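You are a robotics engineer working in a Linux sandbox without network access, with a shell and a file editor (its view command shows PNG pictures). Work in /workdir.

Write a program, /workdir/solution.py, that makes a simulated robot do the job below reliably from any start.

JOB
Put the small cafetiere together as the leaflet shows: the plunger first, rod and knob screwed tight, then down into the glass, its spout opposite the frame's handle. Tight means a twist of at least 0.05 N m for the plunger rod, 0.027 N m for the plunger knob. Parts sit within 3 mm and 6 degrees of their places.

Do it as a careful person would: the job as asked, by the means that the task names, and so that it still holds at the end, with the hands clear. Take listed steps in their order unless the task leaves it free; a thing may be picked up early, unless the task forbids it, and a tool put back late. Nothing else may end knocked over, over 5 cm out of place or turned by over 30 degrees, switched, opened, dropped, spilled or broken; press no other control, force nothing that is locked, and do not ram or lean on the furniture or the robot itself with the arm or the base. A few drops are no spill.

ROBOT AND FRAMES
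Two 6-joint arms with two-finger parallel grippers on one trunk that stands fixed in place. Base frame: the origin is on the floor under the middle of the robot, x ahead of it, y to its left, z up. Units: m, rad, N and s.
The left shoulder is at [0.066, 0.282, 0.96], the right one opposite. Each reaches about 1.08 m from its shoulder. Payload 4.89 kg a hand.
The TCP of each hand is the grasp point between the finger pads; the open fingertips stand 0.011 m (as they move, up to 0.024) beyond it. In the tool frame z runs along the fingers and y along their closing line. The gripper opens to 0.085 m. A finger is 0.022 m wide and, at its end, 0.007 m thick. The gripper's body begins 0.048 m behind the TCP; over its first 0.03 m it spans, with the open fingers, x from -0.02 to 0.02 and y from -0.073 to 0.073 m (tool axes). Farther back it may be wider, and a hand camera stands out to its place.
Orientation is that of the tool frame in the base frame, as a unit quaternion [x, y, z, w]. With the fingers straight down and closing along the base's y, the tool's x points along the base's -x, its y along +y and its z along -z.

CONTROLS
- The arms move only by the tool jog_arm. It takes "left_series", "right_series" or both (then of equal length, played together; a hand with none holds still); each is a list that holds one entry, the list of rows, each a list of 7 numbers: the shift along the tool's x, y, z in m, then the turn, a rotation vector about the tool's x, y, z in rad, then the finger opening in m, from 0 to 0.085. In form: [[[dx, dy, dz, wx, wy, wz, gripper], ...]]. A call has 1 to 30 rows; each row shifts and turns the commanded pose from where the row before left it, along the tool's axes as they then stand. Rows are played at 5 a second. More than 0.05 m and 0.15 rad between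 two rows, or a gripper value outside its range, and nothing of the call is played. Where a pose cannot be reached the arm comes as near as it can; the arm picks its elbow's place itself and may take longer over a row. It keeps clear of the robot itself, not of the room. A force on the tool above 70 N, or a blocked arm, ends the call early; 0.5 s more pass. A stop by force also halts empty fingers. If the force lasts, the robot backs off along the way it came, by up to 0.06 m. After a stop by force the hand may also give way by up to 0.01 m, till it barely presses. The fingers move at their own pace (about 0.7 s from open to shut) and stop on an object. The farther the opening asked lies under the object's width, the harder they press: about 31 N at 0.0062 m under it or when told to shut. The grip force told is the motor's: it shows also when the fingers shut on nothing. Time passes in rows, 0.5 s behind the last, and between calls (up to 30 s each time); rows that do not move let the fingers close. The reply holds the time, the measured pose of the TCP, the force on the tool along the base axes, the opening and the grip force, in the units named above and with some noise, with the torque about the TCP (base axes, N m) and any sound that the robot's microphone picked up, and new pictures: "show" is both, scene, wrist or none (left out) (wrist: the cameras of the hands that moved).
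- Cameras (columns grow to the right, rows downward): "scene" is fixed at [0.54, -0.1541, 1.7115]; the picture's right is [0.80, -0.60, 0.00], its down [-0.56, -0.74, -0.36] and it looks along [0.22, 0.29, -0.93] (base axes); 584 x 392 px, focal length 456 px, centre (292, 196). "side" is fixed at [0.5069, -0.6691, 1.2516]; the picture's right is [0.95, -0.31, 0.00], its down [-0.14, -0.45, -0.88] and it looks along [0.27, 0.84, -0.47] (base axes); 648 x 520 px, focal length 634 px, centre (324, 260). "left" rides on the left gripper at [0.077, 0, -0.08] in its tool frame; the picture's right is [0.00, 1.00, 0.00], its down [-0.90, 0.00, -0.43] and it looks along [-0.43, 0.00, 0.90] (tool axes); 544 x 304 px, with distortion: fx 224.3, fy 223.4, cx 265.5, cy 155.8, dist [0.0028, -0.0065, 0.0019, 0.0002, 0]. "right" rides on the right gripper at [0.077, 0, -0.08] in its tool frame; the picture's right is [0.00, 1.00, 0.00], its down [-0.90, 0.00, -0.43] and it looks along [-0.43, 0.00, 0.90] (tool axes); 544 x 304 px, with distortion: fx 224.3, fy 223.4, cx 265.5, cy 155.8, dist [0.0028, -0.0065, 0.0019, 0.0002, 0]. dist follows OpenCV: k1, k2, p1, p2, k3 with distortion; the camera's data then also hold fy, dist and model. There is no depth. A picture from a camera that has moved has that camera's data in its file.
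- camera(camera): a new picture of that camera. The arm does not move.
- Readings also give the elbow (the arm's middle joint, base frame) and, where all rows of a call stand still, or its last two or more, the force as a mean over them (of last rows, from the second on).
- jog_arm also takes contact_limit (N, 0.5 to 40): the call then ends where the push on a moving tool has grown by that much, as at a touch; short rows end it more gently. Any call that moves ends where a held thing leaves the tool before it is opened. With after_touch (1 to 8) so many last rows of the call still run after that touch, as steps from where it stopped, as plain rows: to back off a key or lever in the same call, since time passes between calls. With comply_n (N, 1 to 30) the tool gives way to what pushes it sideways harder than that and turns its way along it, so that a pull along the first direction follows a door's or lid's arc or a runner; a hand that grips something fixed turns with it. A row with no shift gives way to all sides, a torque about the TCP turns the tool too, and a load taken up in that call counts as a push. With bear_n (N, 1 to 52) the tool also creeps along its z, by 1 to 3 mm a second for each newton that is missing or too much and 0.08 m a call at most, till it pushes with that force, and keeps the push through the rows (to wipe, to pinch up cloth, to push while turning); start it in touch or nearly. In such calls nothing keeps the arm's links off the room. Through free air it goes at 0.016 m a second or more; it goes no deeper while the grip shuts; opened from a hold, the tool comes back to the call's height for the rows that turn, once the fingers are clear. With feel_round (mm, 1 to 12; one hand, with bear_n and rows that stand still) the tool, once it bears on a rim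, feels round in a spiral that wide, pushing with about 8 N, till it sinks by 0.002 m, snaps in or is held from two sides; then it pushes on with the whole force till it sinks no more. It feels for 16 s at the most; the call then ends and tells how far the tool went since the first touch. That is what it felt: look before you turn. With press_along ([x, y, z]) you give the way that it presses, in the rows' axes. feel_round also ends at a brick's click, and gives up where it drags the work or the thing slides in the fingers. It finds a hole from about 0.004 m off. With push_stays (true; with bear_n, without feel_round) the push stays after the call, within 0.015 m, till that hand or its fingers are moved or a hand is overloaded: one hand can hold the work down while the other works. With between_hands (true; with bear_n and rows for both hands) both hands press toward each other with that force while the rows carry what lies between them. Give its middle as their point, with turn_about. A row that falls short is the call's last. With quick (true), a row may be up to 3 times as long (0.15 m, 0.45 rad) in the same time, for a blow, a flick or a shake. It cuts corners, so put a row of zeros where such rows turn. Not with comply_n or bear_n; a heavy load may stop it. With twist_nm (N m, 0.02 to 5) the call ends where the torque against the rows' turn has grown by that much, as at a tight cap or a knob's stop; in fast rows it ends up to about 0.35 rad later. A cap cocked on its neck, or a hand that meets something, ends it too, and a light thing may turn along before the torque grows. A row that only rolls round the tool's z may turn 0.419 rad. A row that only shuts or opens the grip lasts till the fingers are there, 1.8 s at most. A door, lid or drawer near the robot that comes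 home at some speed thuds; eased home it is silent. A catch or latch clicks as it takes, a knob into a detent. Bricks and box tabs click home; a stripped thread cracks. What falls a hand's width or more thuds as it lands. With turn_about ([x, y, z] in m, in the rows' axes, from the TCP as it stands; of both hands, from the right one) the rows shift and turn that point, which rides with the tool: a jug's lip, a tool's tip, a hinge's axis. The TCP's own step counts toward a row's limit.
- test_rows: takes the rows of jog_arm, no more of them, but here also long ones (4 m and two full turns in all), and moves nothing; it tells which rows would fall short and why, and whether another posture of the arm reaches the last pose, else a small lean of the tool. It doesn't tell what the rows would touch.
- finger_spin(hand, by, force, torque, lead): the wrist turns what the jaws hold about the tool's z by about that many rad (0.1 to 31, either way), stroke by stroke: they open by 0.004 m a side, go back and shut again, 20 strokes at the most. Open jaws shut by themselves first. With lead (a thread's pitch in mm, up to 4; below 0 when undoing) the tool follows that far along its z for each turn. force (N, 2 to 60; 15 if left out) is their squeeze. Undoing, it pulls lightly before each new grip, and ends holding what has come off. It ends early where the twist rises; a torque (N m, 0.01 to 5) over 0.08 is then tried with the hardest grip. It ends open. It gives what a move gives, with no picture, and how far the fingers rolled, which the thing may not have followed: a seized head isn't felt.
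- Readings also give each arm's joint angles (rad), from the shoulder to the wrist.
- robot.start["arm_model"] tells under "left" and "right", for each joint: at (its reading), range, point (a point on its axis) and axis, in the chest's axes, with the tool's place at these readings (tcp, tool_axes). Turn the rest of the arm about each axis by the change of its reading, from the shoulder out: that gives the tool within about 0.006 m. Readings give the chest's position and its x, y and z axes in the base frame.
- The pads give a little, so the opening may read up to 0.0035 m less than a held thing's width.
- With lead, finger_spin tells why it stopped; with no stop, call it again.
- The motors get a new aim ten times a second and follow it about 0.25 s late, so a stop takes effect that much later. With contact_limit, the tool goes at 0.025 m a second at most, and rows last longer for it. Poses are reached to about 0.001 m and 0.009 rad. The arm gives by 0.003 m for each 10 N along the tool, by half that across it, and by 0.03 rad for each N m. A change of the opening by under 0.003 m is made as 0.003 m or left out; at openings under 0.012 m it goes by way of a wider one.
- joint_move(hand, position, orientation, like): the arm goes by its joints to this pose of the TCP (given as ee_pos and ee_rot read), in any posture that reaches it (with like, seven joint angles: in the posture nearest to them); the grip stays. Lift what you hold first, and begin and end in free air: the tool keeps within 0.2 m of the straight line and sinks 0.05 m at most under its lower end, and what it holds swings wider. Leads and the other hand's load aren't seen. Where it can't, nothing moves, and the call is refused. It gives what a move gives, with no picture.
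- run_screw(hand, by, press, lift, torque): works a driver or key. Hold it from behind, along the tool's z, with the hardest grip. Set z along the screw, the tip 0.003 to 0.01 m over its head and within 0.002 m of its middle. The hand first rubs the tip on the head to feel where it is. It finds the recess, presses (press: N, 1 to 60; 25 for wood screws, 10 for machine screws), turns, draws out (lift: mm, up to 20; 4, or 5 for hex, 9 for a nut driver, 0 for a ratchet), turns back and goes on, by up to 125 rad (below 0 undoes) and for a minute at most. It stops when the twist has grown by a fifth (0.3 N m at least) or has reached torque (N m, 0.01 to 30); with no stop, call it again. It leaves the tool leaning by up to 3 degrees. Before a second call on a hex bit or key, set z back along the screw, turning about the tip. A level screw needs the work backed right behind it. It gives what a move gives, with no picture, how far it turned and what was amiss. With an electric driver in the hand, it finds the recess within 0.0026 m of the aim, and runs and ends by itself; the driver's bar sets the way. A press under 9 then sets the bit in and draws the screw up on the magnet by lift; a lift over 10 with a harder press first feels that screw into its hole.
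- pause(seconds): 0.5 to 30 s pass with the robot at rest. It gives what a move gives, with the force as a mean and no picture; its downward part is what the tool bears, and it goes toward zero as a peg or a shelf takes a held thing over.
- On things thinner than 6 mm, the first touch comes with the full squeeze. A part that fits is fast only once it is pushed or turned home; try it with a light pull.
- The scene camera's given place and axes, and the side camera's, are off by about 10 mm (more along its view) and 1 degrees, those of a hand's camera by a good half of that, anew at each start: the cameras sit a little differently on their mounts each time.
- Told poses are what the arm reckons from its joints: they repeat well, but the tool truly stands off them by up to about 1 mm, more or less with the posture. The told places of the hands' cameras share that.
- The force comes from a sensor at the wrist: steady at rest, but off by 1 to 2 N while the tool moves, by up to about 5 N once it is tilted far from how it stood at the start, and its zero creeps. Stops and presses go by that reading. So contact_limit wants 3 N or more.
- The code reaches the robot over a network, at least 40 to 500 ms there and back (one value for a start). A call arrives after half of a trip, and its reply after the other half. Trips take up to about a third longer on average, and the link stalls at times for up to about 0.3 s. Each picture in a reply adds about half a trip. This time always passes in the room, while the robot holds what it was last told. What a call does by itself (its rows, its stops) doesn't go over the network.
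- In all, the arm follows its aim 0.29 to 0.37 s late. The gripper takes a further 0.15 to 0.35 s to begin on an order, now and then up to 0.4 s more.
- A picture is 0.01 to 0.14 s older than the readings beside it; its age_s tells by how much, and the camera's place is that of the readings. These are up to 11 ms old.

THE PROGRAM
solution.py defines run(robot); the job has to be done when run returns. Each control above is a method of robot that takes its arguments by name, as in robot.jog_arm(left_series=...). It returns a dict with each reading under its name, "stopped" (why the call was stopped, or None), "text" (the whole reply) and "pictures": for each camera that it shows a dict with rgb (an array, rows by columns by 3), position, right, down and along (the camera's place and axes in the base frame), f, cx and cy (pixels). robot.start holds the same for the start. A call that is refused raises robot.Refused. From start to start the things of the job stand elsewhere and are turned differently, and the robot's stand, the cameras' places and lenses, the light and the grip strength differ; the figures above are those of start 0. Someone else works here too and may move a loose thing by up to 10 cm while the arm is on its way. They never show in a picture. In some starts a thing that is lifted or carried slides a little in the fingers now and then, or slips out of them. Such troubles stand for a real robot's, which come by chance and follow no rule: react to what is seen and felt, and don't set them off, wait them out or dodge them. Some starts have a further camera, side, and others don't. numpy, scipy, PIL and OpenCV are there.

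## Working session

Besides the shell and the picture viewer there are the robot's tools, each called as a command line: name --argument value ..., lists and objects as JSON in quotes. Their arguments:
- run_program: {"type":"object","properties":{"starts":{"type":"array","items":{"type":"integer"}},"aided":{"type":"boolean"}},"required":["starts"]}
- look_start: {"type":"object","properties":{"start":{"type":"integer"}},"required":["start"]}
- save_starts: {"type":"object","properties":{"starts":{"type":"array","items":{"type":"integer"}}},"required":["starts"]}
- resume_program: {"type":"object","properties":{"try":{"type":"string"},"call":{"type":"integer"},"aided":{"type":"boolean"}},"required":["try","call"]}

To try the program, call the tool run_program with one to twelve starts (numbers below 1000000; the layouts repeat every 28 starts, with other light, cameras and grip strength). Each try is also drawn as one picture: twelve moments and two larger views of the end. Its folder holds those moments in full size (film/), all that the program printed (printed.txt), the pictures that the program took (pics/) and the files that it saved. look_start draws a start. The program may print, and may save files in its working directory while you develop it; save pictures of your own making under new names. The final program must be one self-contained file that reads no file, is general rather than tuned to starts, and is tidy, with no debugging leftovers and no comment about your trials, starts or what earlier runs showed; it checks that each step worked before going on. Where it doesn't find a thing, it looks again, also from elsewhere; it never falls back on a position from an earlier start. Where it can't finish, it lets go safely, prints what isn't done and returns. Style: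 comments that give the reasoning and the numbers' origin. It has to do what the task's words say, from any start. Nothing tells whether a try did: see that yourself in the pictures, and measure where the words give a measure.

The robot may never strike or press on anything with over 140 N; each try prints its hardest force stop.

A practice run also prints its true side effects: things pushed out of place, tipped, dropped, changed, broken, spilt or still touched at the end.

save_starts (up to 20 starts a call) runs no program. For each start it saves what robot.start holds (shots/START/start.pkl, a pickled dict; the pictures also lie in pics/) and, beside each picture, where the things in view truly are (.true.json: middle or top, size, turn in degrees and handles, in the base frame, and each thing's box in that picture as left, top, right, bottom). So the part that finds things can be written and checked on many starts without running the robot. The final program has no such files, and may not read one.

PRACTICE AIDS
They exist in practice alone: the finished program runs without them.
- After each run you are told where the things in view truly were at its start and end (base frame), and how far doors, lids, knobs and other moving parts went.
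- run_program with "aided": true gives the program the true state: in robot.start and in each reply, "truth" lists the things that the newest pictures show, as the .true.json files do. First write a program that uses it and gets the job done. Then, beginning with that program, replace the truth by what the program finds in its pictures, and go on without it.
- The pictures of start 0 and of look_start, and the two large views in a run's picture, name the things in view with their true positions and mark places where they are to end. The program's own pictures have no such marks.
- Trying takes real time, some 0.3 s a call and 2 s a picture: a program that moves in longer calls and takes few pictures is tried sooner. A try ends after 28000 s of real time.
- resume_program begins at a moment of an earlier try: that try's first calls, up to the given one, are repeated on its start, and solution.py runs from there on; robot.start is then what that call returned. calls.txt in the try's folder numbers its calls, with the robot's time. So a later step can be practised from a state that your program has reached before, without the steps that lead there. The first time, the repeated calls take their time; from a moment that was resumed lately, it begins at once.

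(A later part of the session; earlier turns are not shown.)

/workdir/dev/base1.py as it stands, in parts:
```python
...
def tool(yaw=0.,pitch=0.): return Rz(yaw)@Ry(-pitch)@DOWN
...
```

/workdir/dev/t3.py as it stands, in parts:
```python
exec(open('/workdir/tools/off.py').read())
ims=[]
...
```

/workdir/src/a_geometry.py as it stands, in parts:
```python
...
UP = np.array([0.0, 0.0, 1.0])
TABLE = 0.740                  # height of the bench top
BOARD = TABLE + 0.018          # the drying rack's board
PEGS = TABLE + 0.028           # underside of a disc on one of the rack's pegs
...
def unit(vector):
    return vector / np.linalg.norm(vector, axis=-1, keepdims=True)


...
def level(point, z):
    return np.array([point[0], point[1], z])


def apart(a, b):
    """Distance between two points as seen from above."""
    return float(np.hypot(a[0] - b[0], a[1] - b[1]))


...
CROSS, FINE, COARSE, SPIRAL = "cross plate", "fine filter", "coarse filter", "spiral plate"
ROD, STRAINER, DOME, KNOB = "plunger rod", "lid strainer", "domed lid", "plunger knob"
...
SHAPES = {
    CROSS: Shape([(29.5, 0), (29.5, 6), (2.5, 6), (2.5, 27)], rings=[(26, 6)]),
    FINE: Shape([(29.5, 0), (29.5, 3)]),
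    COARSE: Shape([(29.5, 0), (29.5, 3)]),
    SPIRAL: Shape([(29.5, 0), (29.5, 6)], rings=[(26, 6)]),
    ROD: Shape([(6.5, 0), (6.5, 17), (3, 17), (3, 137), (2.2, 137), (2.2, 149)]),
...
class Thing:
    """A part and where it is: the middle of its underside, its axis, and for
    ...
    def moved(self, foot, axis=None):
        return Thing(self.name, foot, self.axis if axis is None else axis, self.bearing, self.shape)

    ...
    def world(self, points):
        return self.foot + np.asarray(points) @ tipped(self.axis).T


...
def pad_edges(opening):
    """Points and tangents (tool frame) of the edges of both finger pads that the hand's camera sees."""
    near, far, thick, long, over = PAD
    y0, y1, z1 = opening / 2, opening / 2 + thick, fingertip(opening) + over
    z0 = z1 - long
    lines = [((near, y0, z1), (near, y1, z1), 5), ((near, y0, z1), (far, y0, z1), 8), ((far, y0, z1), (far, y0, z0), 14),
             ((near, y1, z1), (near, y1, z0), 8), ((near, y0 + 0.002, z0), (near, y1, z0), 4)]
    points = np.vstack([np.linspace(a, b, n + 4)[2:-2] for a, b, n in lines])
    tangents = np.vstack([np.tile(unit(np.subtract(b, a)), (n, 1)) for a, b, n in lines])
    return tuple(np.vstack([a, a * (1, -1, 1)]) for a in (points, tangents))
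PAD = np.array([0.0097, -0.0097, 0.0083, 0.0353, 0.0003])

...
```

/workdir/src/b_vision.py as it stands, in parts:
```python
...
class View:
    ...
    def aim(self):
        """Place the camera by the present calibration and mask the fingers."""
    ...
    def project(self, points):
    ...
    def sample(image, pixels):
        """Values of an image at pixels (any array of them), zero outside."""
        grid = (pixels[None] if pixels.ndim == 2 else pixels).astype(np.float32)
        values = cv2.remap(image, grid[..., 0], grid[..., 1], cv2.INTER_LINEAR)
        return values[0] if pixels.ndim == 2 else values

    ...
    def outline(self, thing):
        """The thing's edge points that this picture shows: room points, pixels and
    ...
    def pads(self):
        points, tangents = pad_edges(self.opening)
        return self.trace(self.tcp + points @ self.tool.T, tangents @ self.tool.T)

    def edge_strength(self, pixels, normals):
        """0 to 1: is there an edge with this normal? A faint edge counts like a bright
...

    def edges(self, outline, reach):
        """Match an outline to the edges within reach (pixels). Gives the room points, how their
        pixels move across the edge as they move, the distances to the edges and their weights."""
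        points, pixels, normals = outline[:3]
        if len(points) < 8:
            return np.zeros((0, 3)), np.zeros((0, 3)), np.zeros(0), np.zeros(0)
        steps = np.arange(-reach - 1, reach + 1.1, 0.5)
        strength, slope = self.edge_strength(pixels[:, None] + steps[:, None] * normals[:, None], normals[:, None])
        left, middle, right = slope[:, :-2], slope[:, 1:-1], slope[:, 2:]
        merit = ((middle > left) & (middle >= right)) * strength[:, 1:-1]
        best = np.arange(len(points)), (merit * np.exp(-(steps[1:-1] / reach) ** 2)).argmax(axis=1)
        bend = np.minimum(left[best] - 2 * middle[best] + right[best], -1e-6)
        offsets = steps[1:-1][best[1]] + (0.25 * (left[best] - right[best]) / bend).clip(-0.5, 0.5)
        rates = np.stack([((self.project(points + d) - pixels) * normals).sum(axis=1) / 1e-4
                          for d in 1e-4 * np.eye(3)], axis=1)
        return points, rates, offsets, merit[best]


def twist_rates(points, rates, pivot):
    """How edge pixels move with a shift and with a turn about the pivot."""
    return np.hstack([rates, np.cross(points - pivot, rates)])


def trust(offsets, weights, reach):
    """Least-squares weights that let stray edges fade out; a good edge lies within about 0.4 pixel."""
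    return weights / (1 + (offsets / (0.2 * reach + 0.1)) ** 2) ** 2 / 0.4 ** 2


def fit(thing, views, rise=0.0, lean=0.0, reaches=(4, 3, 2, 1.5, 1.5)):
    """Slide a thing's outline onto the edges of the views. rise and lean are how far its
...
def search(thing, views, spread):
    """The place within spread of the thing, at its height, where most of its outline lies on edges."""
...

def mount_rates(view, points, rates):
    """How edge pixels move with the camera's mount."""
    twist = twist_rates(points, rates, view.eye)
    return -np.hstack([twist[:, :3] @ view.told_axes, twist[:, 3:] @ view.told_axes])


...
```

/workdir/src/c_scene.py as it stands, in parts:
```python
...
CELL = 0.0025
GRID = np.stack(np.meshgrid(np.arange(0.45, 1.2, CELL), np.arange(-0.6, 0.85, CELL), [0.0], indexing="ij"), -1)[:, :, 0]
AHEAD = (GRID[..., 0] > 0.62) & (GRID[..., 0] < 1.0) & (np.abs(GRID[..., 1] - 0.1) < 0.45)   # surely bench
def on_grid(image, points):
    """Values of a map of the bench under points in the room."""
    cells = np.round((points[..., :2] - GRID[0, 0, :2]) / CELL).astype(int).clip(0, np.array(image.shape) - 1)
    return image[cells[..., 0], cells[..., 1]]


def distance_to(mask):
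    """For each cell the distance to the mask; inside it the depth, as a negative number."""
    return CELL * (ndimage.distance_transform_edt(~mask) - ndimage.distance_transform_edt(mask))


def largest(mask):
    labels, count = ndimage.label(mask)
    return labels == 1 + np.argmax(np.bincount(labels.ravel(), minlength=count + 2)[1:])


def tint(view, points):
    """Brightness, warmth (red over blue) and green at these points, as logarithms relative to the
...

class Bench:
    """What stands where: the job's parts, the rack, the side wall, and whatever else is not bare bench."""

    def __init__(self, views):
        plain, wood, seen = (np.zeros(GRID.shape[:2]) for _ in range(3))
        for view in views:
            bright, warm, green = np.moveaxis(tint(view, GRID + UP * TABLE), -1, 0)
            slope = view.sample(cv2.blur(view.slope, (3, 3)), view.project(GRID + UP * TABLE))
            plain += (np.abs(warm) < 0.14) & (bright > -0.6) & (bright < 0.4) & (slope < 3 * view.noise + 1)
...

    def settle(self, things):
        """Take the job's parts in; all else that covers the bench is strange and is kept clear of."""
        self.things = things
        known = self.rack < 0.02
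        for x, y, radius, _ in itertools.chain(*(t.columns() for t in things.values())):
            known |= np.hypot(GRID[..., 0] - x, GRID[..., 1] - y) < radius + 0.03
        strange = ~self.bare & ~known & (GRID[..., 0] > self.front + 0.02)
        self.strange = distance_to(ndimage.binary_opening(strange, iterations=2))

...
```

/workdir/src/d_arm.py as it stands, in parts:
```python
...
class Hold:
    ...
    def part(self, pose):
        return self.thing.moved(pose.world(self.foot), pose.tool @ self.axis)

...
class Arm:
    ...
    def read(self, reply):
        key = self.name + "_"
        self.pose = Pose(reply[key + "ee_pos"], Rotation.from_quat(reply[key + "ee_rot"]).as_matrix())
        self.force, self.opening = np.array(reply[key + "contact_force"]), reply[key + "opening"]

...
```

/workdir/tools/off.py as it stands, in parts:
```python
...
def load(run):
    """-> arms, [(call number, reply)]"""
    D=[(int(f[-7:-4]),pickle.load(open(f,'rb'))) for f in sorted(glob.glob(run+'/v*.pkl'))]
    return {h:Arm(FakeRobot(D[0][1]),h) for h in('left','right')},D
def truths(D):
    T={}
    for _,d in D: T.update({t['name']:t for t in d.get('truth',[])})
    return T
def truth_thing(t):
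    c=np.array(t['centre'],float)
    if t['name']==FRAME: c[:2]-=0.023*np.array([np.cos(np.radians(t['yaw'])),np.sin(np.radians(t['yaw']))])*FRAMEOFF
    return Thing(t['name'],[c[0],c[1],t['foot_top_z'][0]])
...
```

run_program --starts '[1,5,6,9,13,17,20,21,24,27,18]' --aided true

```text
start 1: the program ran to its end; ended at 12 s after 4 calls; force stops 0; side effects: none; picture: runs/016_start1/film.png
truly, at the start (base frame, m): cafetiere frame middle [0.797, 0.268, 0.785], turned -151.0 degrees; cafetiere glass middle [0.849, 0.148, 0.805], turned 9.0 degrees; cross plate middle [1.005, -0.002, 0.753], turned -86.0 degrees; fine filter middle [0.783, -0.126, 0.769], turned 74.0 degrees; coarse filter middle [0.761, -0.205, 0.769], turned 74.0 degrees; spiral plate middle [0.805, -0.047, 0.771], turned 74.0 degrees; lid strainer middle [0.887, -0.11, 0.77], turned 119.0 degrees; domed lid middle [1.016, -0.263, 0.752], turned -87.0 degrees; plunger rod middle [0.837, -0.23, 0.818], turned 74.0 degrees; plunger knob middle [0.849, 0.037, 0.751], turned 51.0 degrees
truly, at the end (base frame, m): cafetiere frame middle [0.797, 0.268, 0.785], turned -151.0 degrees; cafetiere glass middle [0.849, 0.148, 0.805], turned 9.0 degrees; cross plate middle [1.005, -0.002, 0.753], turned -86.0 degrees; fine filter middle [0.783, -0.126, 0.769], turned 74.0 degrees; coarse filter middle [0.761, -0.205, 0.769], turned 74.0 degrees; spiral plate middle [0.805, -0.047, 0.771], turned 74.0 degrees; lid strainer middle [0.887, -0.11, 0.77], turned 119.0 degrees; domed lid middle [1.016, -0.263, 0.752], turned -87.0 degrees; plunger rod middle [0.837, -0.23, 0.818], turned 74.0 degrees; plunger knob middle [0.849, 0.037, 0.751], turned 51.0 degrees; drying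 rack middle [0.82, -0.137, 0.758], turned -106.0 degrees; leaflet middle [1.208, 0.108, 0.873], turned -87.0 degrees
ok

start 5: the program ran to its end; ended at 12 s after 4 calls; force stops 0; side effects: none; picture: runs/016_start5/film.png
truly, at the start (base frame, m): cafetiere frame middle [0.754, 0.275, 0.785], turned -166.0 degrees; cafetiere glass middle [0.893, 0.436, 0.805], turned -6.0 degrees; cross plate middle [0.911, 0.173, 0.753], turned -87.0 degrees; fine filter middle [0.74, -0.073, 0.769], turned 74.0 degrees; coarse filter middle [0.717, -0.152, 0.769], turned 74.0 degrees; spiral plate middle [0.763, 0.005, 0.771], turned 74.0 degrees; lid strainer middle [0.966, 0.014, 0.752], turned -30.0 degrees; domed lid middle [0.865, -0.171, 0.76], turned 157.0 degrees; plunger rod middle [0.792, -0.178, 0.818], turned 74.0 degrees; plunger knob middle [0.809, 0.14, 0.751], turned -154.0 degrees; drying rack middle [0.776, -0.084, 0.758], turned -106.0 degrees; ring burr middle [0.77, -0.39, 0.752], turned 90.0 degrees; crank knob middle [0.87, -0.38, 0.757], turned 90.0 degrees; grounds drawer middle [0.771, -0.49, 0.76], turned -90.0 degrees; bean hopper middle [0.93, -0.48, 0.763], turned 90.0 degrees
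truly, at the end (base frame, m): cafetiere frame middle [0.754, 0.275, 0.785], turned -166.0 degrees; cafetiere glass middle [0.893, 0.436, 0.805], turned -6.0 degrees; cross plate middle [0.911, 0.173, 0.753], turned -87.0 degrees; fine filter middle [0.74, -0.073, 0.769], turned 74.0 degrees; coarse filter middle [0.717, -0.152, 0.769], turned 74.0 degrees; spiral plate middle [0.763, 0.005, 0.771], turned 74.0 degrees; lid strainer middle [0.966, 0.014, 0.752], turned -30.0 degrees; domed lid middle [0.865, -0.171, 0.76], turned 157.0 degrees; plunger rod middle [0.792, -0.178, 0.818], turned 74.0 degrees; plunger knob middle [0.809, 0.14, 0.751], turned -154.0 degrees; drying rack middle [0.776, -0.084, 0.758], turned -106.0 degrees; leaflet middle [1.142, 0.073, 0.873], turned -88.0 degrees; crank knob middle [0.87, -0.38, 0.757], turned 90.0 degrees; ring burr middle [0.77, -0.39, 0.752], turned 90.0 degrees
ok

start 6: the program ran to its end; ended at 10 s after 4 calls; force stops 0; side effects: none; picture: runs/016_start6/film.png
truly, at the start (base frame, m): cafetiere frame middle [0.805, 0.485, 0.785], turned 92.0 degrees; cafetiere glass middle [0.676, 0.499, 0.805], turned 178.0 degrees; cross plate middle [0.673, 0.162, 0.753], turned -106.0 degrees; fine filter middle [0.742, -0.025, 0.769], turned 90.0 degrees; coarse filter middle [0.742, -0.107, 0.769], turned 90.0 degrees; spiral plate middle [0.742, 0.057, 0.771], turned 90.0 degrees; lid strainer middle [0.91, 0.146, 0.752], turned -77.0 degrees; domed lid middle [0.798, -0.203, 0.752], turned -155.0 degrees; plunger rod middle [0.822, -0.11, 0.818], turned 90.0 degrees; plunger knob middle [0.651, 0.333, 0.751], turned 161.0 degrees; drying rack middle [0.78, -0.025, 0.758], turned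 -90.0 degrees; ring burr middle [0.72, -0.34, 0.752], turned 90.0 degrees; crank knob middle [0.82, -0.33, 0.757], turned 90.0 degrees
truly, at the end (base frame, m): cafetiere frame middle [0.805, 0.485, 0.785], turned 92.0 degrees; cafetiere glass middle [0.676, 0.499, 0.805], turned 178.0 degrees; cross plate middle [0.673, 0.162, 0.753], turned -106.0 degrees; fine filter middle [0.742, -0.025, 0.769], turned 90.0 degrees; coarse filter middle [0.742, -0.107, 0.769], turned 90.0 degrees; spiral plate middle [0.742, 0.057, 0.771], turned 90.0 degrees; lid strainer middle [0.91, 0.146, 0.752], turned -77.0 degrees; domed lid middle [0.798, -0.203, 0.752], turned -155.0 degrees; plunger rod middle [0.822, -0.11, 0.818], turned 90.0 degrees; plunger knob middle [0.651, 0.333, 0.751], turned 161.0 degrees; drying rack middle [0.78, -0.025, 0.758], turned -90.0 degrees; leaflet middle [1.126, 0.196, 0.873], turned -76.0 degrees; crank knob middle [0.82, -0.33, 0.757], turned 90.0 degrees; ring burr middle [0.72, -0.34, 0.752], turned 90.0 degrees
ok

start 9: the program ran to its end; ended at 11 s after 4 calls; force stops 0; side effects: none; picture: runs/016_start9/film.png
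truly, at the start (base frame, m): cafetiere frame middle [0.865, 0.32, 0.785], turned 81.0 degrees; cafetiere glass middle [0.751, 0.369, 0.805], turned 65.0 degrees; cross plate middle [0.773, 0.137, 0.753], turned -91.0 degrees; fine filter middle [0.788, -0.228, 0.769], turned 92.0 degrees; coarse filter middle [0.791, -0.31, 0.769], turned 92.0 degrees; spiral plate middle [0.785, -0.146, 0.771], turned 92.0 degrees; lid strainer middle [0.971, -0.175, 0.752], turned -64.0 degrees; domed lid middle [0.951, -0.364, 0.752], turned -113.0 degrees; plunger rod middle [0.871, -0.31, 0.818], turned 92.0 degrees; plunger knob middle [0.733, 0.217, 0.751], turned 127.0 degrees; drying rack middle [0.826, -0.226, 0.758], turned -88.0 degrees; ring burr middle [0.77, -0.49, 0.752], turned 90.0 degrees; crank knob middle [0.87, -0.48, 0.757], turned 90.0 degrees
truly, at the end (base frame, m): cafetiere frame middle [0.865, 0.32, 0.785], turned 81.0 degrees; cafetiere glass middle [0.751, 0.369, 0.805], turned 65.0 degrees; cross plate middle [0.773, 0.137, 0.753], turned -91.0 degrees; fine filter middle [0.788, -0.228, 0.769], turned 92.0 degrees; coarse filter middle [0.791, -0.31, 0.769], turned 92.0 degrees; spiral plate middle [0.785, -0.146, 0.771], turned 92.0 degrees; lid strainer middle [0.971, -0.175, 0.752], turned -64.0 degrees; domed lid middle [0.951, -0.364, 0.752], turned -113.0 degrees; plunger rod middle [0.871, -0.31, 0.818], turned 92.0 degrees; plunger knob middle [0.733, 0.217, 0.751], turned 127.0 degrees; drying rack middle [0.826, -0.226, 0.758], turned -88.0 degrees; leaflet middle [1.136, 0.062, 0.873], turned -90.0 degrees
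ok

start 13: the program ran to its end; ended at 12 s after 4 calls; force stops 0; side effects: none; picture: runs/016_start13/film.png
truly, at the start (base frame, m): cafetiere frame middle [0.937, 0.488, 0.785], turned -153.0 degrees; cafetiere glass middle [0.8, 0.174, 0.805], turned -7.0 degrees; cross plate middle [0.893, 0.176, 0.753], turned 6.0 degrees; fine filter middle [0.847, -0.02, 0.769], turned 85.0 degrees; coarse filter middle [0.84, -0.102, 0.769], turned 85.0 degrees; spiral plate middle [0.854, 0.062, 0.771], turned 85.0 degrees; lid strainer middle [0.919, 0.279, 0.752], turned 53.0 degrees; domed lid middle [1.009, 0.085, 0.752], turned -36.0 degrees; plunger rod middle [0.92, -0.112, 0.818], turned 85.0 degrees; plunger knob middle [0.773, 0.441, 0.751], turned -135.0 degrees
truly, at the end (base frame, m): cafetiere frame middle [0.937, 0.488, 0.785], turned -153.0 degrees; cafetiere glass middle [0.8, 0.174, 0.805], turned -7.0 degrees; cross plate middle [0.893, 0.176, 0.753], turned 6.0 degrees; fine filter middle [0.847, -0.02, 0.769], turned 85.0 degrees; coarse filter middle [0.84, -0.102, 0.769], turned 85.0 degrees; spiral plate middle [0.854, 0.062, 0.771], turned 85.0 degrees; lid strainer middle [0.919, 0.279, 0.752], turned 53.0 degrees; domed lid middle [1.009, 0.085, 0.752], turned -36.0 degrees; plunger rod middle [0.92, -0.112, 0.818], turned 85.0 degrees; plunger knob middle [0.773, 0.441, 0.751], turned -135.0 degrees; drying rack middle [0.885, -0.023, 0.758], turned -95.0 degrees; leaflet middle [1.211, 0.295, 0.873], turned -92.0 degrees; ring burr middle [0.82, -0.34, 0.752], turned 90.0 degrees; crank knob middle [0.92, -0.33, 0.757], turned 90.0 degrees
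ok

start 17: the program ran to its end; ended at 12 s after 4 calls; force stops 0; side effects: none; picture: runs/016_start17/film.png
truly, at the start (base frame, m): cafetiere frame middle [0.896, 0.092, 0.785], turned -113.0 degrees; cafetiere glass middle [0.795, 0.249, 0.805], turned -18.0 degrees; cross plate middle [0.966, -0.167, 0.753], turned -136.0 degrees; fine filter middle [0.701, -0.129, 0.769], turned 71.0 degrees; coarse filter middle [0.674, -0.207, 0.769], turned 71.0 degrees; spiral plate middle [0.728, -0.052, 0.771], turned 71.0 degrees; lid strainer middle [0.802, -0.113, 0.77], turned -34.0 degrees; domed lid middle [0.724, -0.344, 0.752], turned -100.0 degrees; plunger rod middle [0.748, -0.236, 0.818], turned 71.0 degrees; plunger knob middle [0.717, 0.09, 0.751], turned 11.0 degrees; ring burr middle [0.72, -0.49, 0.752], turned 90.0 degrees; crank knob middle [0.82, -0.48, 0.757], turned 90.0 degrees; grounds drawer middle [0.721, -0.59, 0.76], turned -90.0 degrees; bean hopper middle [0.88, -0.58, 0.763], turned 90.0 degrees; drying rack middle [0.737, -0.142, 0.758], turned -109.0 degrees
truly, at the end (base frame, m): cafetiere frame middle [0.896, 0.092, 0.785], turned -113.0 degrees; cafetiere glass middle [0.795, 0.249, 0.805], turned -18.0 degrees; cross plate middle [0.966, -0.167, 0.753], turned -136.0 degrees; fine filter middle [0.701, -0.129, 0.769], turned 71.0 degrees; coarse filter middle [0.674, -0.207, 0.769], turned 71.0 degrees; spiral plate middle [0.728, -0.052, 0.771], turned 71.0 degrees; lid strainer middle [0.802, -0.113, 0.77], turned -34.0 degrees; domed lid middle [0.724, -0.344, 0.752], turned -100.0 degrees; plunger rod middle [0.748, -0.236, 0.818], turned 71.0 degrees; plunger knob middle [0.717, 0.09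, 0.751], turned 11.0 degrees; drying rack middle [0.737, -0.142, 0.758], turned -109.0 degrees; leaflet middle [1.081, 0.148, 0.873], turned -92.0 degrees
ok

start 20: the program ran to its end; ended at 12 s after 4 calls; force stops 0; side effects: none; picture: runs/016_start20/film.png
truly, at the start (base frame, m): cafetiere frame middle [0.894, 0.102, 0.785], turned 141.0 degrees; cafetiere glass middle [0.713, 0.312, 0.805], turned 24.0 degrees; cross plate middle [0.759, 0.049, 0.753], turned 51.0 degrees; fine filter middle [0.757, -0.176, 0.769], turned 68.0 degrees; coarse filter middle [0.726, -0.252, 0.769], turned 68.0 degrees; spiral plate middle [0.787, -0.1, 0.771], turned 68.0 degrees; lid strainer middle [0.632, 0.116, 0.752], turned 158.0 degrees; domed lid middle [0.922, -0.115, 0.763], turned -52.0 degrees; plunger rod middle [0.799, -0.285, 0.818], turned 68.0 degrees; plunger knob middle [0.772, 0.222, 0.751], turned -46.0 degrees; drying rack middle [0.792, -0.19, 0.758], turned -112.0 degrees; ring burr middle [0.72, -0.49, 0.752], turned 90.0 degrees; crank knob middle [0.82, -0.48, 0.757], turned 90.0 degrees
truly, at the end (base frame, m): cafetiere frame middle [0.894, 0.102, 0.785], turned 141.0 degrees; cafetiere glass middle [0.713, 0.312, 0.805], turned 24.0 degrees; cross plate middle [0.759, 0.049, 0.753], turned 51.0 degrees; fine filter middle [0.757, -0.176, 0.769], turned 68.0 degrees; coarse filter middle [0.726, -0.252, 0.769], turned 68.0 degrees; spiral plate middle [0.787, -0.1, 0.771], turned 68.0 degrees; lid strainer middle [0.632, 0.116, 0.752], turned 158.0 degrees; domed lid middle [0.922, -0.115, 0.763], turned -52.0 degrees; plunger rod middle [0.799, -0.285, 0.818], turned 68.0 degrees; plunger knob middle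 [0.772, 0.222, 0.751], turned -46.0 degrees; drying rack middle [0.792, -0.19, 0.758], turned -112.0 degrees; leaflet middle [1.091, 0.086, 0.873], turned -90.0 degrees
ok

start 21: the program ran to its end; ended at 13 s after 4 calls; force stops 0; side effects: none; picture: runs/016_start21/film.png
truly, at the start (base frame, m): cafetiere frame middle [0.748, 0.051, 0.785], turned -10.0 degrees; cafetiere glass middle [0.935, 0.261, 0.805], turned -110.0 degrees; cross plate middle [0.694, 0.205, 0.753], turned -18.0 degrees; fine filter middle [0.703, -0.259, 0.769], turned 93.0 degrees; coarse filter middle [0.707, -0.341, 0.769], turned 93.0 degrees; spiral plate middle [0.7, -0.178, 0.771], turned 93.0 degrees; lid strainer middle [0.829, -0.111, 0.755], turned 96.0 degrees; domed lid middle [0.928, -0.198, 0.752], turned -168.0 degrees; plunger rod middle [0.787, -0.341, 0.818], turned 93.0 degrees; plunger knob middle [0.744, -0.033, 0.751], turned -152.0 degrees; drying rack middle [0.741, -0.258, 0.758], turned -87.0 degrees; ring burr middle [0.72, -0.54, 0.752], turned 90.0 degrees; crank knob middle [0.82, -0.53, 0.757], turned 90.0 degrees; grounds drawer middle [0.721, -0.64, 0.76], turned -90.0 degrees; bean hopper middle [0.88, -0.63, 0.763], turned 90.0 degrees
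truly, at the end (base frame, m): cafetiere frame middle [0.748, 0.051, 0.785], turned -10.0 degrees; cafetiere glass middle [0.935, 0.261, 0.805], turned -110.0 degrees; cross plate middle [0.694, 0.205, 0.753], turned -18.0 degrees; fine filter middle [0.703, -0.259, 0.769], turned 93.0 degrees; coarse filter middle [0.707, -0.341, 0.769], turned 93.0 degrees; spiral plate middle [0.7, -0.178, 0.771], turned 93.0 degrees; lid strainer middle [0.829, -0.111, 0.755], turned 96.0 degrees; domed lid middle [0.928, -0.198, 0.752], turned -168.0 degrees; plunger rod middle [0.787, -0.341, 0.818], turned 93.0 degrees; plunger knob middle [0.744, -0.033, 0.751], turned -152.0 degrees; drying rack middle [0.741, -0.258, 0.758], turned -87.0 degrees; leaflet middle [1.142, 0.146, 0.873], turned -99.0 degrees
ok

start 24: the program ran to its end; ended at 12 s after 4 calls; force stops 0; side effects: none; picture: runs/016_start24/film.png
truly, at the start (base frame, m): cafetiere frame middle [0.748, 0.008, 0.785], turned -101.0 degrees; cafetiere glass middle [0.959, -0.019, 0.805], turned -174.0 degrees; cross plate middle [0.902, 0.267, 0.753], turned -33.0 degrees; fine filter middle [0.867, -0.21, 0.769], turned 88.0 degrees; coarse filter middle [0.864, -0.292, 0.769], turned 88.0 degrees; spiral plate middle [0.869, -0.128, 0.771], turned 88.0 degrees; lid strainer middle [0.913, 0.161, 0.752], turned 47.0 degrees; domed lid middle [0.732, -0.174, 0.752], turned -112.0 degrees; plunger rod middle [0.944, -0.297, 0.818], turned 88.0 degrees; plunger knob middle [0.762, 0.231, 0.751], turned -154.0 degrees; ring burr middle [0.82, -0.49, 0.752], turned 90.0 degrees
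truly, at the end (base frame, m): cafetiere frame middle [0.748, 0.008, 0.785], turned -101.0 degrees; cafetiere glass middle [0.959, -0.019, 0.805], turned -174.0 degrees; cross plate middle [0.902, 0.267, 0.753], turned -33.0 degrees; fine filter middle [0.867, -0.21, 0.769], turned 88.0 degrees; coarse filter middle [0.864, -0.292, 0.769], turned 88.0 degrees; spiral plate middle [0.869, -0.128, 0.771], turned 88.0 degrees; lid strainer middle [0.913, 0.161, 0.752], turned 47.0 degrees; domed lid middle [0.732, -0.174, 0.752], turned -112.0 degrees; plunger rod middle [0.944, -0.297, 0.818], turned 88.0 degrees; plunger knob middle [0.762, 0.231, 0.751], turned -154.0 degrees; drying rack middle [0.904, -0.211, 0.758], turned -92.0 degrees; leaflet middle [1.193, 0.064, 0.873], turned -93.0 degrees
ok

start 27: the program ran to its end; ended at 13 s after 4 calls; force stops 0; side effects: none; picture: runs/016_start27/film.png
truly, at the start (base frame, m): cafetiere frame middle [0.713, 0.155, 0.785], turned -179.0 degrees; cafetiere glass middle [0.634, 0.321, 0.805], turned 169.0 degrees; cross plate middle [0.849, 0.066, 0.753], turned -36.0 degrees; fine filter middle [0.723, -0.133, 0.769], turned 80.0 degrees; coarse filter middle [0.709, -0.214, 0.769], turned 80.0 degrees; spiral plate middle [0.736, -0.053, 0.771], turned 80.0 degrees; lid strainer middle [0.873, 0.167, 0.752], turned -79.0 degrees; domed lid middle [0.853, -0.262, 0.752], turned 12.0 degrees; plunger rod middle [0.787, -0.231, 0.818], turned 80.0 degrees; plunger knob middle [0.821, 0.416, 0.751], turned 35.0 degrees; ring burr middle [0.72, -0.44, 0.752], turned 90.0 degrees; drying rack middle [0.76, -0.14, 0.758], turned -100.0 degrees; crank knob middle [0.82, -0.43, 0.757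], turned 90.0 degrees; grounds drawer middle [0.721, -0.54, 0.76], turned -90.0 degrees
truly, at the end (base frame, m): cafetiere frame middle [0.713, 0.155, 0.785], turned -179.0 degrees; cafetiere glass middle [0.634, 0.321, 0.805], turned 169.0 degrees; cross plate middle [0.849, 0.066, 0.753], turned -36.0 degrees; fine filter middle [0.723, -0.133, 0.769], turned 80.0 degrees; coarse filter middle [0.709, -0.214, 0.769], turned 80.0 degrees; spiral plate middle [0.736, -0.053, 0.771], turned 80.0 degrees; lid strainer middle [0.873, 0.167, 0.752], turned -79.0 degrees; domed lid middle [0.853, -0.262, 0.752], turned 12.0 degrees; plunger rod middle [0.787, -0.231, 0.818], turned 80.0 degrees; plunger knob middle [0.821, 0.416, 0.751], turned 35.0 degrees; drying rack middle [0.76, -0.14, 0.758], turned -100.0 degrees; leaflet middle [1.072, 0.176, 0.873], turned -82.0 degrees
ok

start 18: the program ran to its end; ended at 12 s after 4 calls; force stops 0; side effects: none; picture: runs/016_start18/film.png
truly, at the start (base frame, m): cafetiere frame middle [0.82, 0.166, 0.785], turned 174.0 degrees; cafetiere glass middle [0.664, 0.437, 0.805], turned -156.0 degrees; cross plate middle [0.879, -0.119, 0.753], turned 178.0 degrees; fine filter middle [0.696, -0.076, 0.769], turned 80.0 degrees; coarse filter middle [0.682, -0.157, 0.769], turned 80.0 degrees; spiral plate middle [0.709, 0.005, 0.771], turned 80.0 degrees; lid strainer middle [0.629, 0.251, 0.752], turned -52.0 degrees; domed lid middle [0.679, 0.116, 0.752], turned 60.0 degrees; plunger rod middle [0.76, -0.173, 0.818], turned 80.0 degrees; plunger knob middle [0.932, 0.206, 0.751], turned 43.0 degrees; ring burr middle [0.72, -0.39, 0.752], turned 90.0 degrees; crank knob middle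 [0.82, -0.38, 0.757], turned 90.0 degrees; drying rack middle [0.733, -0.083, 0.758], turned -100.0 degrees; grounds drawer middle [0.721, -0.49, 0.76], turned -90.0 degrees; bean hopper middle [0.88, -0.48, 0.763], turned 90.0 degrees
truly, at the end (base frame, m): cafetiere frame middle [0.82, 0.166, 0.785], turned 174.0 degrees; cafetiere glass middle [0.664, 0.437, 0.805], turned -156.0 degrees; cross plate middle [0.879, -0.119, 0.753], turned 178.0 degrees; fine filter middle [0.696, -0.076, 0.769], turned 80.0 degrees; coarse filter middle [0.682, -0.157, 0.769], turned 80.0 degrees; spiral plate middle [0.709, 0.005, 0.771], turned 80.0 degrees; lid strainer middle [0.629, 0.251, 0.752], turned -52.0 degrees; domed lid middle [0.679, 0.116, 0.752], turned 60.0 degrees; plunger rod middle [0.76, -0.173, 0.818], turned 80.0 degrees; plunger knob middle [0.932, 0.206, 0.751], turned 43.0 degrees; drying rack middle [0.733, -0.083, 0.758], turned -100.0 degrees; leaflet middle [1.15, 0.269, 0.873], turned -93.0 degrees; crank knob middle [0.82, -0.38, 0.757], turned 90.0 degrees
ok
```

```bash
cd /workdir && cat runs/016_start1/log.txt | cut -c1-260
```

```text
[1 t3 w9]     jog_arm {'show': 'wrist'} l n9 p[0.7005, 0.3801, 0.9996] F[-0.2, -0.3, -0.2] Tz0.02 op0.0851 q7 -0.148 r n9 p[0.7001, -0.0198, 1.0001] F[-0.1, -0.4, -0.3] Tz-0.01 op0.0851 q7 0.38  
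[2 t6 w19]     jog_arm {'show': 'wrist'} l n8 p[0.6999, 0.1499, 1.0002] F[-0.6, -0.2, 0.4] Tz-0.01 op0.0605 q7 0.206 r n8 p[0.7002, -0.2497, 1.0002] F[0.1, 0.5, -0.6] Tz0.01 op0.0605 q7 0.056  
[3 t8 w27]     jog_arm {'show': 'wrist'} l n7 p[0.85, 0.1502, 1.0] F[-0.4, -0.3, -0.1] Tz0.02 op0.0203 q7 0.169 r n7 p[0.8503, -0.2499, 0.9999] F[-0.1, 0.4, -0.1] Tz0.01 op0.0203 q7 0.045  
[4 t12 w36]     jog_arm {'show': 'wrist'} l n8 p[0.8502, 0.3802, 1.0] F[-0.4, -0.5, -0.3] Tz0.02 op0.0403 q7 -0.119 r n8 p[0.8101, -0.0201, 1.0001] F[-0.3, -0.3, -0.2] Tz0.0 op0.0403 q7 0.332  
```

```bash
cd /workdir
python - <<'E'
p='src/b_vision.py'; s=open(p).read()
s=s.replace('''    def edges(self, outline, reach):
        """Match an outline to the edges within reach (pixels). Gives the room points, how their
        pixels move across the edge as they move, the distances to the edges and their weights."""''','''    def edges(self, outline, reach, strongest=False):
        """Match an outline to the nearest (or strongest) edges within reach pixels. Gives the room
        points, how their pixels move across the edge with them, the distances and their weights."""''')
s=s.replace('''        best = np.arange(len(points)), (merit * np.exp(-(steps[1:-1] / reach) ** 2)).argmax(axis=1)
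''','''        best = np.arange(len(points)), (merit * (middle if strongest else np.exp(-(steps[1:-1] / reach) ** 2))).argmax(axis=1)
''')
s=s[:s.index('def mount_rates')]+'''def calibrate(views):
    """Correct one camera's mount by the finger pads, whose place in the hand is known. That makes it
    exact where it counts, at the fingers: a few tenths of a mm there, 1 to 2 mm across the bench."""
    mount, line = views[0].mount, np.arange(-0.015, 0.0151, 0.001)
    shifts = np.array(list(itertools.product(line, line, line[::2])))
    score = 0
    for view in views:
        points, _, normals = (a[::2] for a in view.pads())
        pixels = view.project(points - (shifts @ view.told_axes.T)[:, None])
        score = score + view.edge_strength(pixels, normals[None])[0].mean(axis=1)
    mount[:3] += shifts[np.argmax(score)]
    prior = np.diag(1 / np.r_[[0.005] * 3, [0.008] * 3] ** 2)      # the robot's data: about 6 mm, 0.6 degrees
    for reach in (5, 5, 4, 3, 3, 2.5, 2, 2, 2):
        normal, pull = prior.copy(), -prior @ mount
        for view in views:
            view.aim()
            points, rates, offsets, weights = view.edges(view.pads(), reach, strongest=True)
            twist = twist_rates(points, rates, view.eye)
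            rates = -np.hstack([twist[:, :3] @ view.told_axes, twist[:, 3:] @ view.told_axes])
            weighted = rates.T * trust(offsets, weights, 1.5 * reach)
            normal, pull = normal + weighted @ rates, pull + weighted @ offsets
        mount += np.linalg.solve(normal, pull)
    for view in views:
        view.aim()
'''
open(p,'w').write(s)
p='src/a_geometry.py'; s=open(p).read()
s=s.replace("PAD = np.array([0.0097, -0.0097, 0.0083, 0.0353, 0.0003])","PAD = np.array([0.0088, -0.0106, 0.0084, 0.0353, 0.0009, 0.00005])")
s=s.replace("near, far, thick, long, over = PAD\n    y0, y1, z1 = opening / 2,","near, far, thick, long, over, gap = PAD\n    y0, y1, z1 = opening / 2 + gap,")
open(p,'w').write(s)
E
cat > dev/t4.py <<'E'
exec(open('/workdir/tools/off.py').read())
RUNS=sorted(glob.glob('runs/01[56]_start*'))
cams=[]
for r in RUNS:
    arms,D=load(r); T=truths(D)
    th=[truth_thing(T[n]) for n in (CROSS,FINE,COARSE,SPIRAL,STRAINER,DOME) if T[n]['tilt']<2]
    for t in th: t.foot[2]={FINE:PEGS,COARSE:PEGS,SPIRAL:PEGS}.get(t.name,TABLE if t.foot[2]<.75 else BOARD)
    for h,a in arms.items():
        V=[a.view(d) for _,d in D]; calibrate(V); cams.append((r[-7:]+h[0],V,th))
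M=np.array([V[0].mount for _,V,_ in cams])*1e3; print('pads only: mean',M.mean(0),'sd',M.std(0))
def mr(v,P,rates):
    t=twist_rates(P,rates,v.eye); return -np.hstack([t[:,:3]@v.told_axes,t[:,3:]@v.told_axes])
prior=np.diag(1/np.r_[[0.005]*3,[0.008]*3]**2)
for it,reach in enumerate((3,3,2,2,2,1.5,1.5)):
    n=6+6*len(cams); A=np.zeros((n,n)); b=np.zeros(n); R=[];R2=[]
    for ci,(_,V,th) in enumerate(cams):
        sl=np.r_[0:6,6+6*ci:12+6*ci]; s2=sl[6:]
        for v in V:
            P,rates,o,w=v.edges(v.pads(),max(reach,2),True); G=PAD.copy(); Jg=[]
            P0=pad_edges(v.opening)[0]
            for d in 1e-4*np.eye(6):
                PAD=G+d; Jg.append((((pad_edges(v.opening)[0]-P0)@v.tool.T)*rates).sum(1)/1e-4)
            PAD=G; J=np.hstack([np.array(Jg).T,mr(v,P,rates)]); w=trust(o,w,3); A[np.ix_(sl,sl)]+=(J.T*w)@J; b[sl]+=(J.T*w)@o; R+=list(o)
            for t in th:
                P,rates,o,w=v.edges(v.outline(t),reach)
                if len(P): J=mr(v,P,rates); w=trust(o,w,reach*1.5)*.2; A[np.ix_(s2,s2)]+=(J.T*w)@J; b[s2]+=(J.T*w)@o; R2+=list(o)
        A[np.ix_(s2,s2)]+=prior; b[s2]-=prior@V[0].mount
    x=np.linalg.solve(A+1e-3*np.eye(n),b); PAD=PAD+x[:6]
    for ci,(_,V,_) in enumerate(cams):
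        V[0].mount+=x[6+6*ci:12+6*ci]
        for v in V: v.aim()
    print(PAD*1e3,np.median(np.abs(R)).round(2),np.median(np.abs(R2)).round(2))
M1=np.array([V[0].mount for _,V,_ in cams])*1e3; print('joint: mean',M1.mean(0),'sd',M1.std(0))
E=[]
for (nm,V,th),m in zip(cams,M1):
    pts=[V[0].tcp+V[0].tool@[0,0,z] for z in(.02,.06,.26)]; px=[V[0].project(p) for p in pts]
    V[0].mount[:]=0
    for v in V: v.aim()
    calibrate(V); e=[(V[0].project(p)-q)*np.linalg.norm(p-V[0].eye)/224*1e3 for p,q in zip(pts,px)]; E.append(np.r_[V[0].mount*1e3-m,np.ravel(e)])
E=np.array(E); print('pads-only minus joint: mean',E.mean(0),'\nsd',E.std(0),'\nmax',abs(E).max(0))
E
time python dev/t4.py
```

```text
pads only: mean [ 0.19 -0.15 -0.9   0.13 -0.4  -0.59] sd [3.17 4.02 5.67 6.33 4.73 4.87]
[  9.01 -10.49   8.28  35.21   0.38   0.02] 0.19 0.66
[  9.07 -10.44   8.23  35.17   0.1    0.01] 0.19 0.56
[  9.08 -10.44   8.21  35.15  -0.02   0.01] 0.19 0.52
[  9.07 -10.44   8.19  35.14  -0.11   0.01] 0.19 0.5
[  9.07 -10.45   8.17  35.13  -0.18   0.01] 0.19 0.5
[  9.06 -10.46   8.16  35.12  -0.22   0.  ] 0.19 0.49
[  9.05 -10.47   8.15  35.12  -0.25   0.  ] 0.19 0.49
joint: mean [ 0.26  0.11 -1.69 -0.6  -0.96 -0.42] sd [3.23 3.92 5.62 6.96 4.85 4.79]
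pads-only minus joint: mean [-0.07  0.02 -0.01  0.15  0.51 -0.12  0.    0.01 -0.02  0.01 -0.1   0.04] 
sd [0.18 0.23 0.08 2.15 1.36 0.64 0.01 0.04 0.05 0.12 0.29 0.57] 
max [0.43 0.56 0.18 5.25 3.28 1.44 0.03 0.11 0.11 0.3  0.66 1.42]
real	0m32.692s
user	0m31.638s
sys	0m1.972s
```

```bash
cd /workdir && sed -i 's/^PAD = np.array.*/PAD = np.array([0.00905, -0.01045, 0.00817, 0.0351, 0.0, 0.0])/' src/a_geometry.py && python - <<'E'
p='src/c_scene.py'; s=open(p).read()
i=s.index('class Bench:'); j=s.index('    def settle(self')
s=s[:i]+'''class Survey:
    """Several views of the bench, laid onto level planes: what lies at a plane's height
    falls on the same spot in all of them, and everything else is smeared out."""

    def __init__(self, views):
        self.views = views
        self.field = functools.lru_cache(maxsize=None)(self.edge_field)

    def edge_field(self, z):
        """Per cell a complex number: the edge's strength, and twice the angle of its normal."""
        total = seen = 0
        for view in self.views:
            pixels = view.project(GRID + UP * z)
            gx, gy, slope, free = (view.sample(a, pixels) for a in (view.gx, view.gy, view.slope, view.free))
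            rate = (np.gradient(pixels, axis=0) + 1j * np.gradient(pixels, axis=1)).astype(np.complex64)
            angle = ((gx * rate[..., :1] + gy * rate[..., 1:]) ** 2).sum(axis=-1)
            clear = np.maximum(slope - 1.5 * view.noise, 0)
            total = total + free * clear / (clear + 1.5 * view.noise) * angle / (np.abs(angle) + 1e-9)
            seen = seen + free
        return total / np.maximum(seen, 2)

    def rings(self, shape, foot):
        """Per cell: how well the shape's widest circles show there, its foot at this height."""
        x, y = CELL * np.mgrid[-18:19, -18:19]
        ring = np.exp(-((np.hypot(x, y) - shape.radius) / CELL) ** 2)
        kernel = ring / ring.sum() * np.exp(2j * np.arctan2(y, x))
        heights = foot + shape.profile[shape.profile[:, 0] == shape.radius, 1]
        field = np.mean([self.field(round(z / 0.005) * 0.005) for z in heights], axis=0)
        return sum(cv2.filter2D(part(field), -1, part(kernel)) for part in (np.real, np.imag))

    def front_edge(self):
        """Where the bench begins: the x of the longest straight edge that runs across in front."""
        rows, columns = np.arange(10, 140)[:, None], np.arange(100, 400)       # x to 0.8, y from -0.35 to 0.4
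        edges = self.field(TABLE).real
        score = [edges[rows + np.round(slant * (columns - 250)).astype(int), columns].mean(axis=1)
                 for slant in np.linspace(-0.06, 0.06, 25)]
        return GRID[rows[np.max(score, axis=0).argmax(), 0], 0, 0]


def surface(thing, views):
    """How the thing's top looks: brightness, warmth and green (see tint), and how strongly
    the brightness changes four and six times round the axis, as spokes make it do."""
    shape, a = thing.shape, np.linspace(0, 2 * np.pi, 48, endpoint=False)
    r = shape.radius * np.linspace(0.4, 0.75, 4)[:, None]
    upper = shape.profile[len(shape.profile) - 1 - shape.profile[::-1, 0].argmax():][::-1]
    points = thing.world(np.stack([r * np.cos(a), r * np.sin(a), np.interp(r, *upper.T) + 0 * a], -1))
    looks = []
    for view in views:
        colours = tint(view, points)
        if np.isfinite(colours).all():
            waves = np.abs(np.fft.rfft(colours.mean(axis=0), axis=0)).sum(axis=1) ** 2
            looks.append([*np.median(colours, axis=(0, 1)), *(waves[[k, 2 * k]].sum() / waves[2:].sum() for k in (4, 6))])
    return np.median(looks, axis=0) if looks else None


class Bench:
    """What stands where: the job's parts, the rack, the side wall, and whatever else is not bare bench."""

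    def __init__(self, survey):
        plain, wood, seen = (np.zeros(GRID.shape[:2]) for _ in range(3))
        for view in survey.views:
            bright, warm, _ = np.moveaxis(tint(view, GRID + UP * TABLE), -1, 0)
            slope = view.sample(cv2.blur(view.slope, (3, 3)), view.project(GRID + UP * TABLE))
            plain += (np.abs(warm) < 0.14) & (bright > -0.7) & (bright < 0.35) & (slope < 3 * view.noise + 1)
            bright, warm, _ = np.moveaxis(tint(view, GRID + UP * BOARD), -1, 0)
            wood += (warm > 0.42) & (bright > -0.2)
            seen += np.isfinite(warm)
        self.front = survey.front_edge()
        on_bench = GRID[..., 0] > self.front
        # A shadow or a tall thing covers a spot in some views only, so two plain sightings prove it bare.
        self.bare = largest(ndimage.binary_opening((plain >= np.clip(seen / 2, 1, 2)) & on_bench, iterations=2))
        self.wall = np.percentile([GRID[0, row.nonzero()[0][-1], 1] for row in self.bare if row.any()], 75)
        board = largest(ndimage.binary_closing((wood > 0.5 * seen) & on_bench, iterations=2)
                        & ndimage.binary_dilation(AHEAD, iterations=30))
        corners = cv2.boxPoints(cv2.minAreaRect(cv2.findNonZero(board.astype(np.uint8))))
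        self.rack = distance_to(cv2.fillConvexPoly(np.zeros(board.shape, np.uint8), corners.round().astype(np.int32), 1) > 0)
        self.things = {}

    def rest(self, name, points):
        """The height of this part's foot where it rests level at these places."""
        on_rack = {FINE: PEGS, COARSE: PEGS, SPIRAL: PEGS, ROD: TABLE + 0.004}.get(name, BOARD)
        return np.where(on_grid(self.rack, points) < 0, on_rack, TABLE)

    def place(self, thing, views, spread):
        """Fit a part that rests near this place. One that lies across the rack's edge may lean on it."""
        guesses = [thing]
        edge = on_grid(self.rack, thing.foot)
        if thing.name in (STRAINER, DOME, CROSS) and -0.01 < edge < thing.shape.radius + 0.005:
            a = np.linspace(0, 2 * np.pi, 24, endpoint=False)
            round_it = np.c_[np.cos(a), np.sin(a), 0 * a]
            away = unit(on_grid(self.rack, thing.foot + 0.01 * round_it) @ round_it)
            guesses += [thing.moved(level(thing.foot, TABLE + thing.shape.radius * np.sin(lean)), unit(UP + away * np.tan(lean)))
                        for lean in (0.1, 0.25, 0.4)]
        fits = [fit(search(g, views, spread), views, *((0.002, 0.08) if g.axis[2] < 1 else ())) for g in guesses]
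        return max(fits, key=lambda t: t.support - 0.03 * (t.axis[2] < 1 - 1e-6))

    def candidates(self, name, survey, shape=None):
        """The part fitted at each of the places where its circles show best."""
        shape, rest = shape or SHAPES[name], self.rest(name, GRID)
        score = sum((rest == z) * survey.rings(shape, z) for z in np.unique(rest))
        score *= (GRID[..., 0] > self.front) & (GRID[..., 1] < self.wall) & ((self.rack < 0) | (name != ROD))
        peaks = np.argwhere((score == ndimage.maximum_filter(score, 13)) & (score > 0.03))
        peaks = sorted(map(tuple, peaks), key=lambda cell: -score[cell])[:7]
        return [self.place(Thing(name, level(GRID[cell], rest[cell]), shape=shape), survey.views, 0.005) for cell in peaks]

'''+s[j:]
open(p,'w').write(s)
E
cat > dev/t5.py <<'E'
exec(open('/workdir/tools/off.py').read())
from multiprocessing import Pool
def one(r):
    arms,D=load(r); T=truths(D); V=[]
    for h,a in arms.items():
        W=[a.view(d) for _,d in D]; calibrate(W); V+=W
    t0=time.time(); S=Survey(V); B=Bench(S); out=[]
    for n in SHAPES:
        tr=truth_thing(T[n])
        for k,c in enumerate(B.candidates(n,S)):
            near=min(SHAPES,key=lambda m:apart(truth_thing(T[m]).foot,c.foot)); d=apart(truth_thing(T[near]).foot,c.foot)
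            out.append((r[8:],n,k,near if d<.008 else None,c.support,surface(c,V),(c.foot-tr.foot)*1e3,np.degrees(np.arccos(min(1,c.axis[2]))),c.foot))
    print(r,round(B.front,3),round(B.wall,3),round(time.time()-t0,1),flush=True); return out
if __name__=='__main__':
    R=sum(Pool(2).map(one,sorted(glob.glob('runs/01[56]_start*'))),[]); pickle.dump(R,open('/tmp/cand.pkl','wb'))
E
cat > dev/t5b.py <<'E'
exec(open('/workdir/tools/off.py').read())
R=pickle.load(open('/tmp/cand.pkl','rb'))
for n in SHAPES:
    G=[r for r in R if r[1]==n and r[3]==n]; F=np.array([r[5] for r in G if r[5] is not None]); s=np.array([r[4] for r in G])
    print(n,len(G),'rank',max(r[2] for r in G),'sup',s.min().round(2),s.mean().round(2),'err',np.mean([r[6] for r in G],0)[:2],np.abs([r[6] for r in G]).max(0)[:2],'lean',[(r[0],round(r[7])) for r in G if r[7]>.1],'\n    min',F.min(0),'max',F.max(0))
    for r in sorted([r for r in R if r[1]==n and r[3]!=n and not(n in(FINE,COARSE,SPIRAL) and r[3] in(FINE,COARSE,SPIRAL))],key=lambda r:-r[4])[:2]: print('      false',r[0],r[3],round(r[4],2),r[5],r[8])
E
OMP_NUM_THREADS=1 python dev/t5.py 2>&1 | tail -14; python dev/t5b.py
```

```text
runs/015_start0 0.593 0.68 7.3
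runs/016_start13 0.69 0.78 7.4
runs/016_start1 0.69 0.63 7.5
runs/016_start17 0.59 0.627 7.6
runs/016_start18 0.593 0.73 7.2
runs/016_start21 0.593 0.577 7.9
runs/016_start20 0.593 0.63 7.4
runs/016_start24 0.69 0.632 7.1
runs/016_start27 0.593 0.68 7.2
runs/016_start6 0.593 0.78 7.2
runs/016_start5 0.643 0.727 7.3
runs/016_start9 0.64 0.632 7.1
cross plate 12 rank 1 sup 0.41 0.48 err [-0.14  0.25] [2.04 1.01] lean [] 
    min [-0.14 -0.   -0.01  0.22  0.02] max [-0.05  0.08  0.01  0.74  0.05]
      false _start24 coarse filter 0.35 [-0.83  0.15 -0.01  0.14  0.07] [ 0.87 -0.29  0.76]
      false _start20 coarse filter 0.35 [-0.71  0.12 -0.01  0.12  0.12] [ 0.73 -0.25  0.76]
fine filter 12 rank 2 sup 0.47 0.62 err [-0.04 -0.08] [1.1  0.84] lean [] 
    min [-0.25  1.    0.25  0.08  0.02] max [0.13 1.12 0.28 0.19 0.13]
      false _start20 cross plate 0.58 [-0.07  0.   -0.    0.68  0.02] [0.76 0.05 0.74]
      false _start1 cross plate 0.54 [-0.08  0.04 -0.01  0.42  0.05] [ 1.   -0.    0.74]
coarse filter 12 rank 2 sup 0.51 0.62 err [-0.31  0.19] [1.45 1.06] lean [] 
    min [-0.84  0.05 -0.01  0.07  0.03] max [-0.45  0.24 -0.01  0.23  0.16]
      false _start20 cross plate 0.58 [-0.07  0.   -0.    0.68  0.02] [0.76 0.05 0.74]
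      false _start1 cross plate 0.54 [-0.08  0.04 -0.01  0.42  0.05] [ 1.   -0.    0.74]
spiral plate 12 rank 3 sup 0.42 0.49 err [0.31 0.14] [1.22 1.18] lean [] 
    min [-0.34  0.29  0.    0.02  0.07] max [-0.17  0.4   0.01  0.18  0.67]
      false _start20 cross plate 0.6 [-0.09  0.   -0.    0.39  0.03] [0.76 0.05 0.74]
      false _start0 cross plate 0.56 [-0.08  0.01 -0.    0.54  0.03] [0.74 0.24 0.74]
plunger rod 12 rank 2 sup 0.35 0.4 err [ 0.05 -0.01] [1.   1.04] lean [] 
    min [-0.33  0.38  0.    0.02  0.  ] max [-0.19  0.56  0.03  0.11  0.02]
      false _start20 None 0.19 [0.06 0.49 0.03 0.01 0.  ] [ 0.68 -0.27  0.74]
      false _start17 None 0.16 [0.05 0.46 0.03 0.02 0.  ] [ 0.63 -0.22  0.74]
lid strainer 12 rank 0 sup 0.35 0.41 err [-0.64  0.07] [1.44 1.8 ] lean [('_start21', 7)] 
    min [-0.99  0.06 -0.01  0.05  0.05] max [-0.56  0.16 -0.    0.2   0.14]
      false _start6 cafetiere frame 0.27 [-0.33  0.28 -0.01  0.13  0.03] [0.8  0.46 0.74]
      false _start13 None 0.26 [0.17 0.16 0.   0.15 0.04] [ 1.15 -0.53  0.74]
domed lid 10 rank 4 sup 0.4 0.52 err [-0.03 -0.08] [1.3  0.74] lean [] 
    min [-0.11  0.17 -0.02  0.02  0.01] max [ 0.17  0.3  -0.    0.05  0.05]
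      false _start20 lid strainer 0.41 [-0.55  0.06 -0.    0.14  0.04] [0.63 0.12 0.74]
      false _start13 lid strainer 0.38 [-0.81  0.11 -0.01  0.14  0.1 ] [0.92 0.28 0.74]
plunger knob 12 rank 1 sup 0.58 0.67 err [0.2  0.11] [1.09 1.17] lean [] 
    min [-1.01  0.03 -0.02  0.01  0.  ] max [-0.72  0.15 -0.01  0.07  0.01]
      false _start27 None 0.46 [-0.75  0.03 -0.01  0.03  0.  ] [ 0.73 -0.45  0.74]
      false _start24 None 0.45 [-0.81 -0.01 -0.01  0.08  0.02] [ 0.82 -0.5   0.74]
cafetiere glass 12 rank 6 sup 0.26 0.31 err [ 0.09 -0.02] [2.22 2.1 ] lean [] 
    min [-0.34 -0.03  0.01  0.06  0.03] max [-0.    0.12  0.03  0.22  0.09]
      false _start1 cross plate 0.23 [ 0.22  0.11 -0.    0.2   0.07] [ 1.01 -0.    0.74]
      false _start27 spiral plate 0.21 [0.11 0.53 0.03 0.14 0.08] [ 0.74 -0.06  0.76]
cafetiere frame 12 rank 0 sup 0.29 0.34 err [-0.37 -0.03] [2.3  1.64] lean [] 
    min [-0.27 -0.04 -0.01  0.06  0.03] max [0.07 0.09 0.   0.26 0.15]
      false _start24 None 0.28 None [ 1.06 -0.07  0.74]
      false _start13 None 0.24 None [1.08 0.17 0.74]
```

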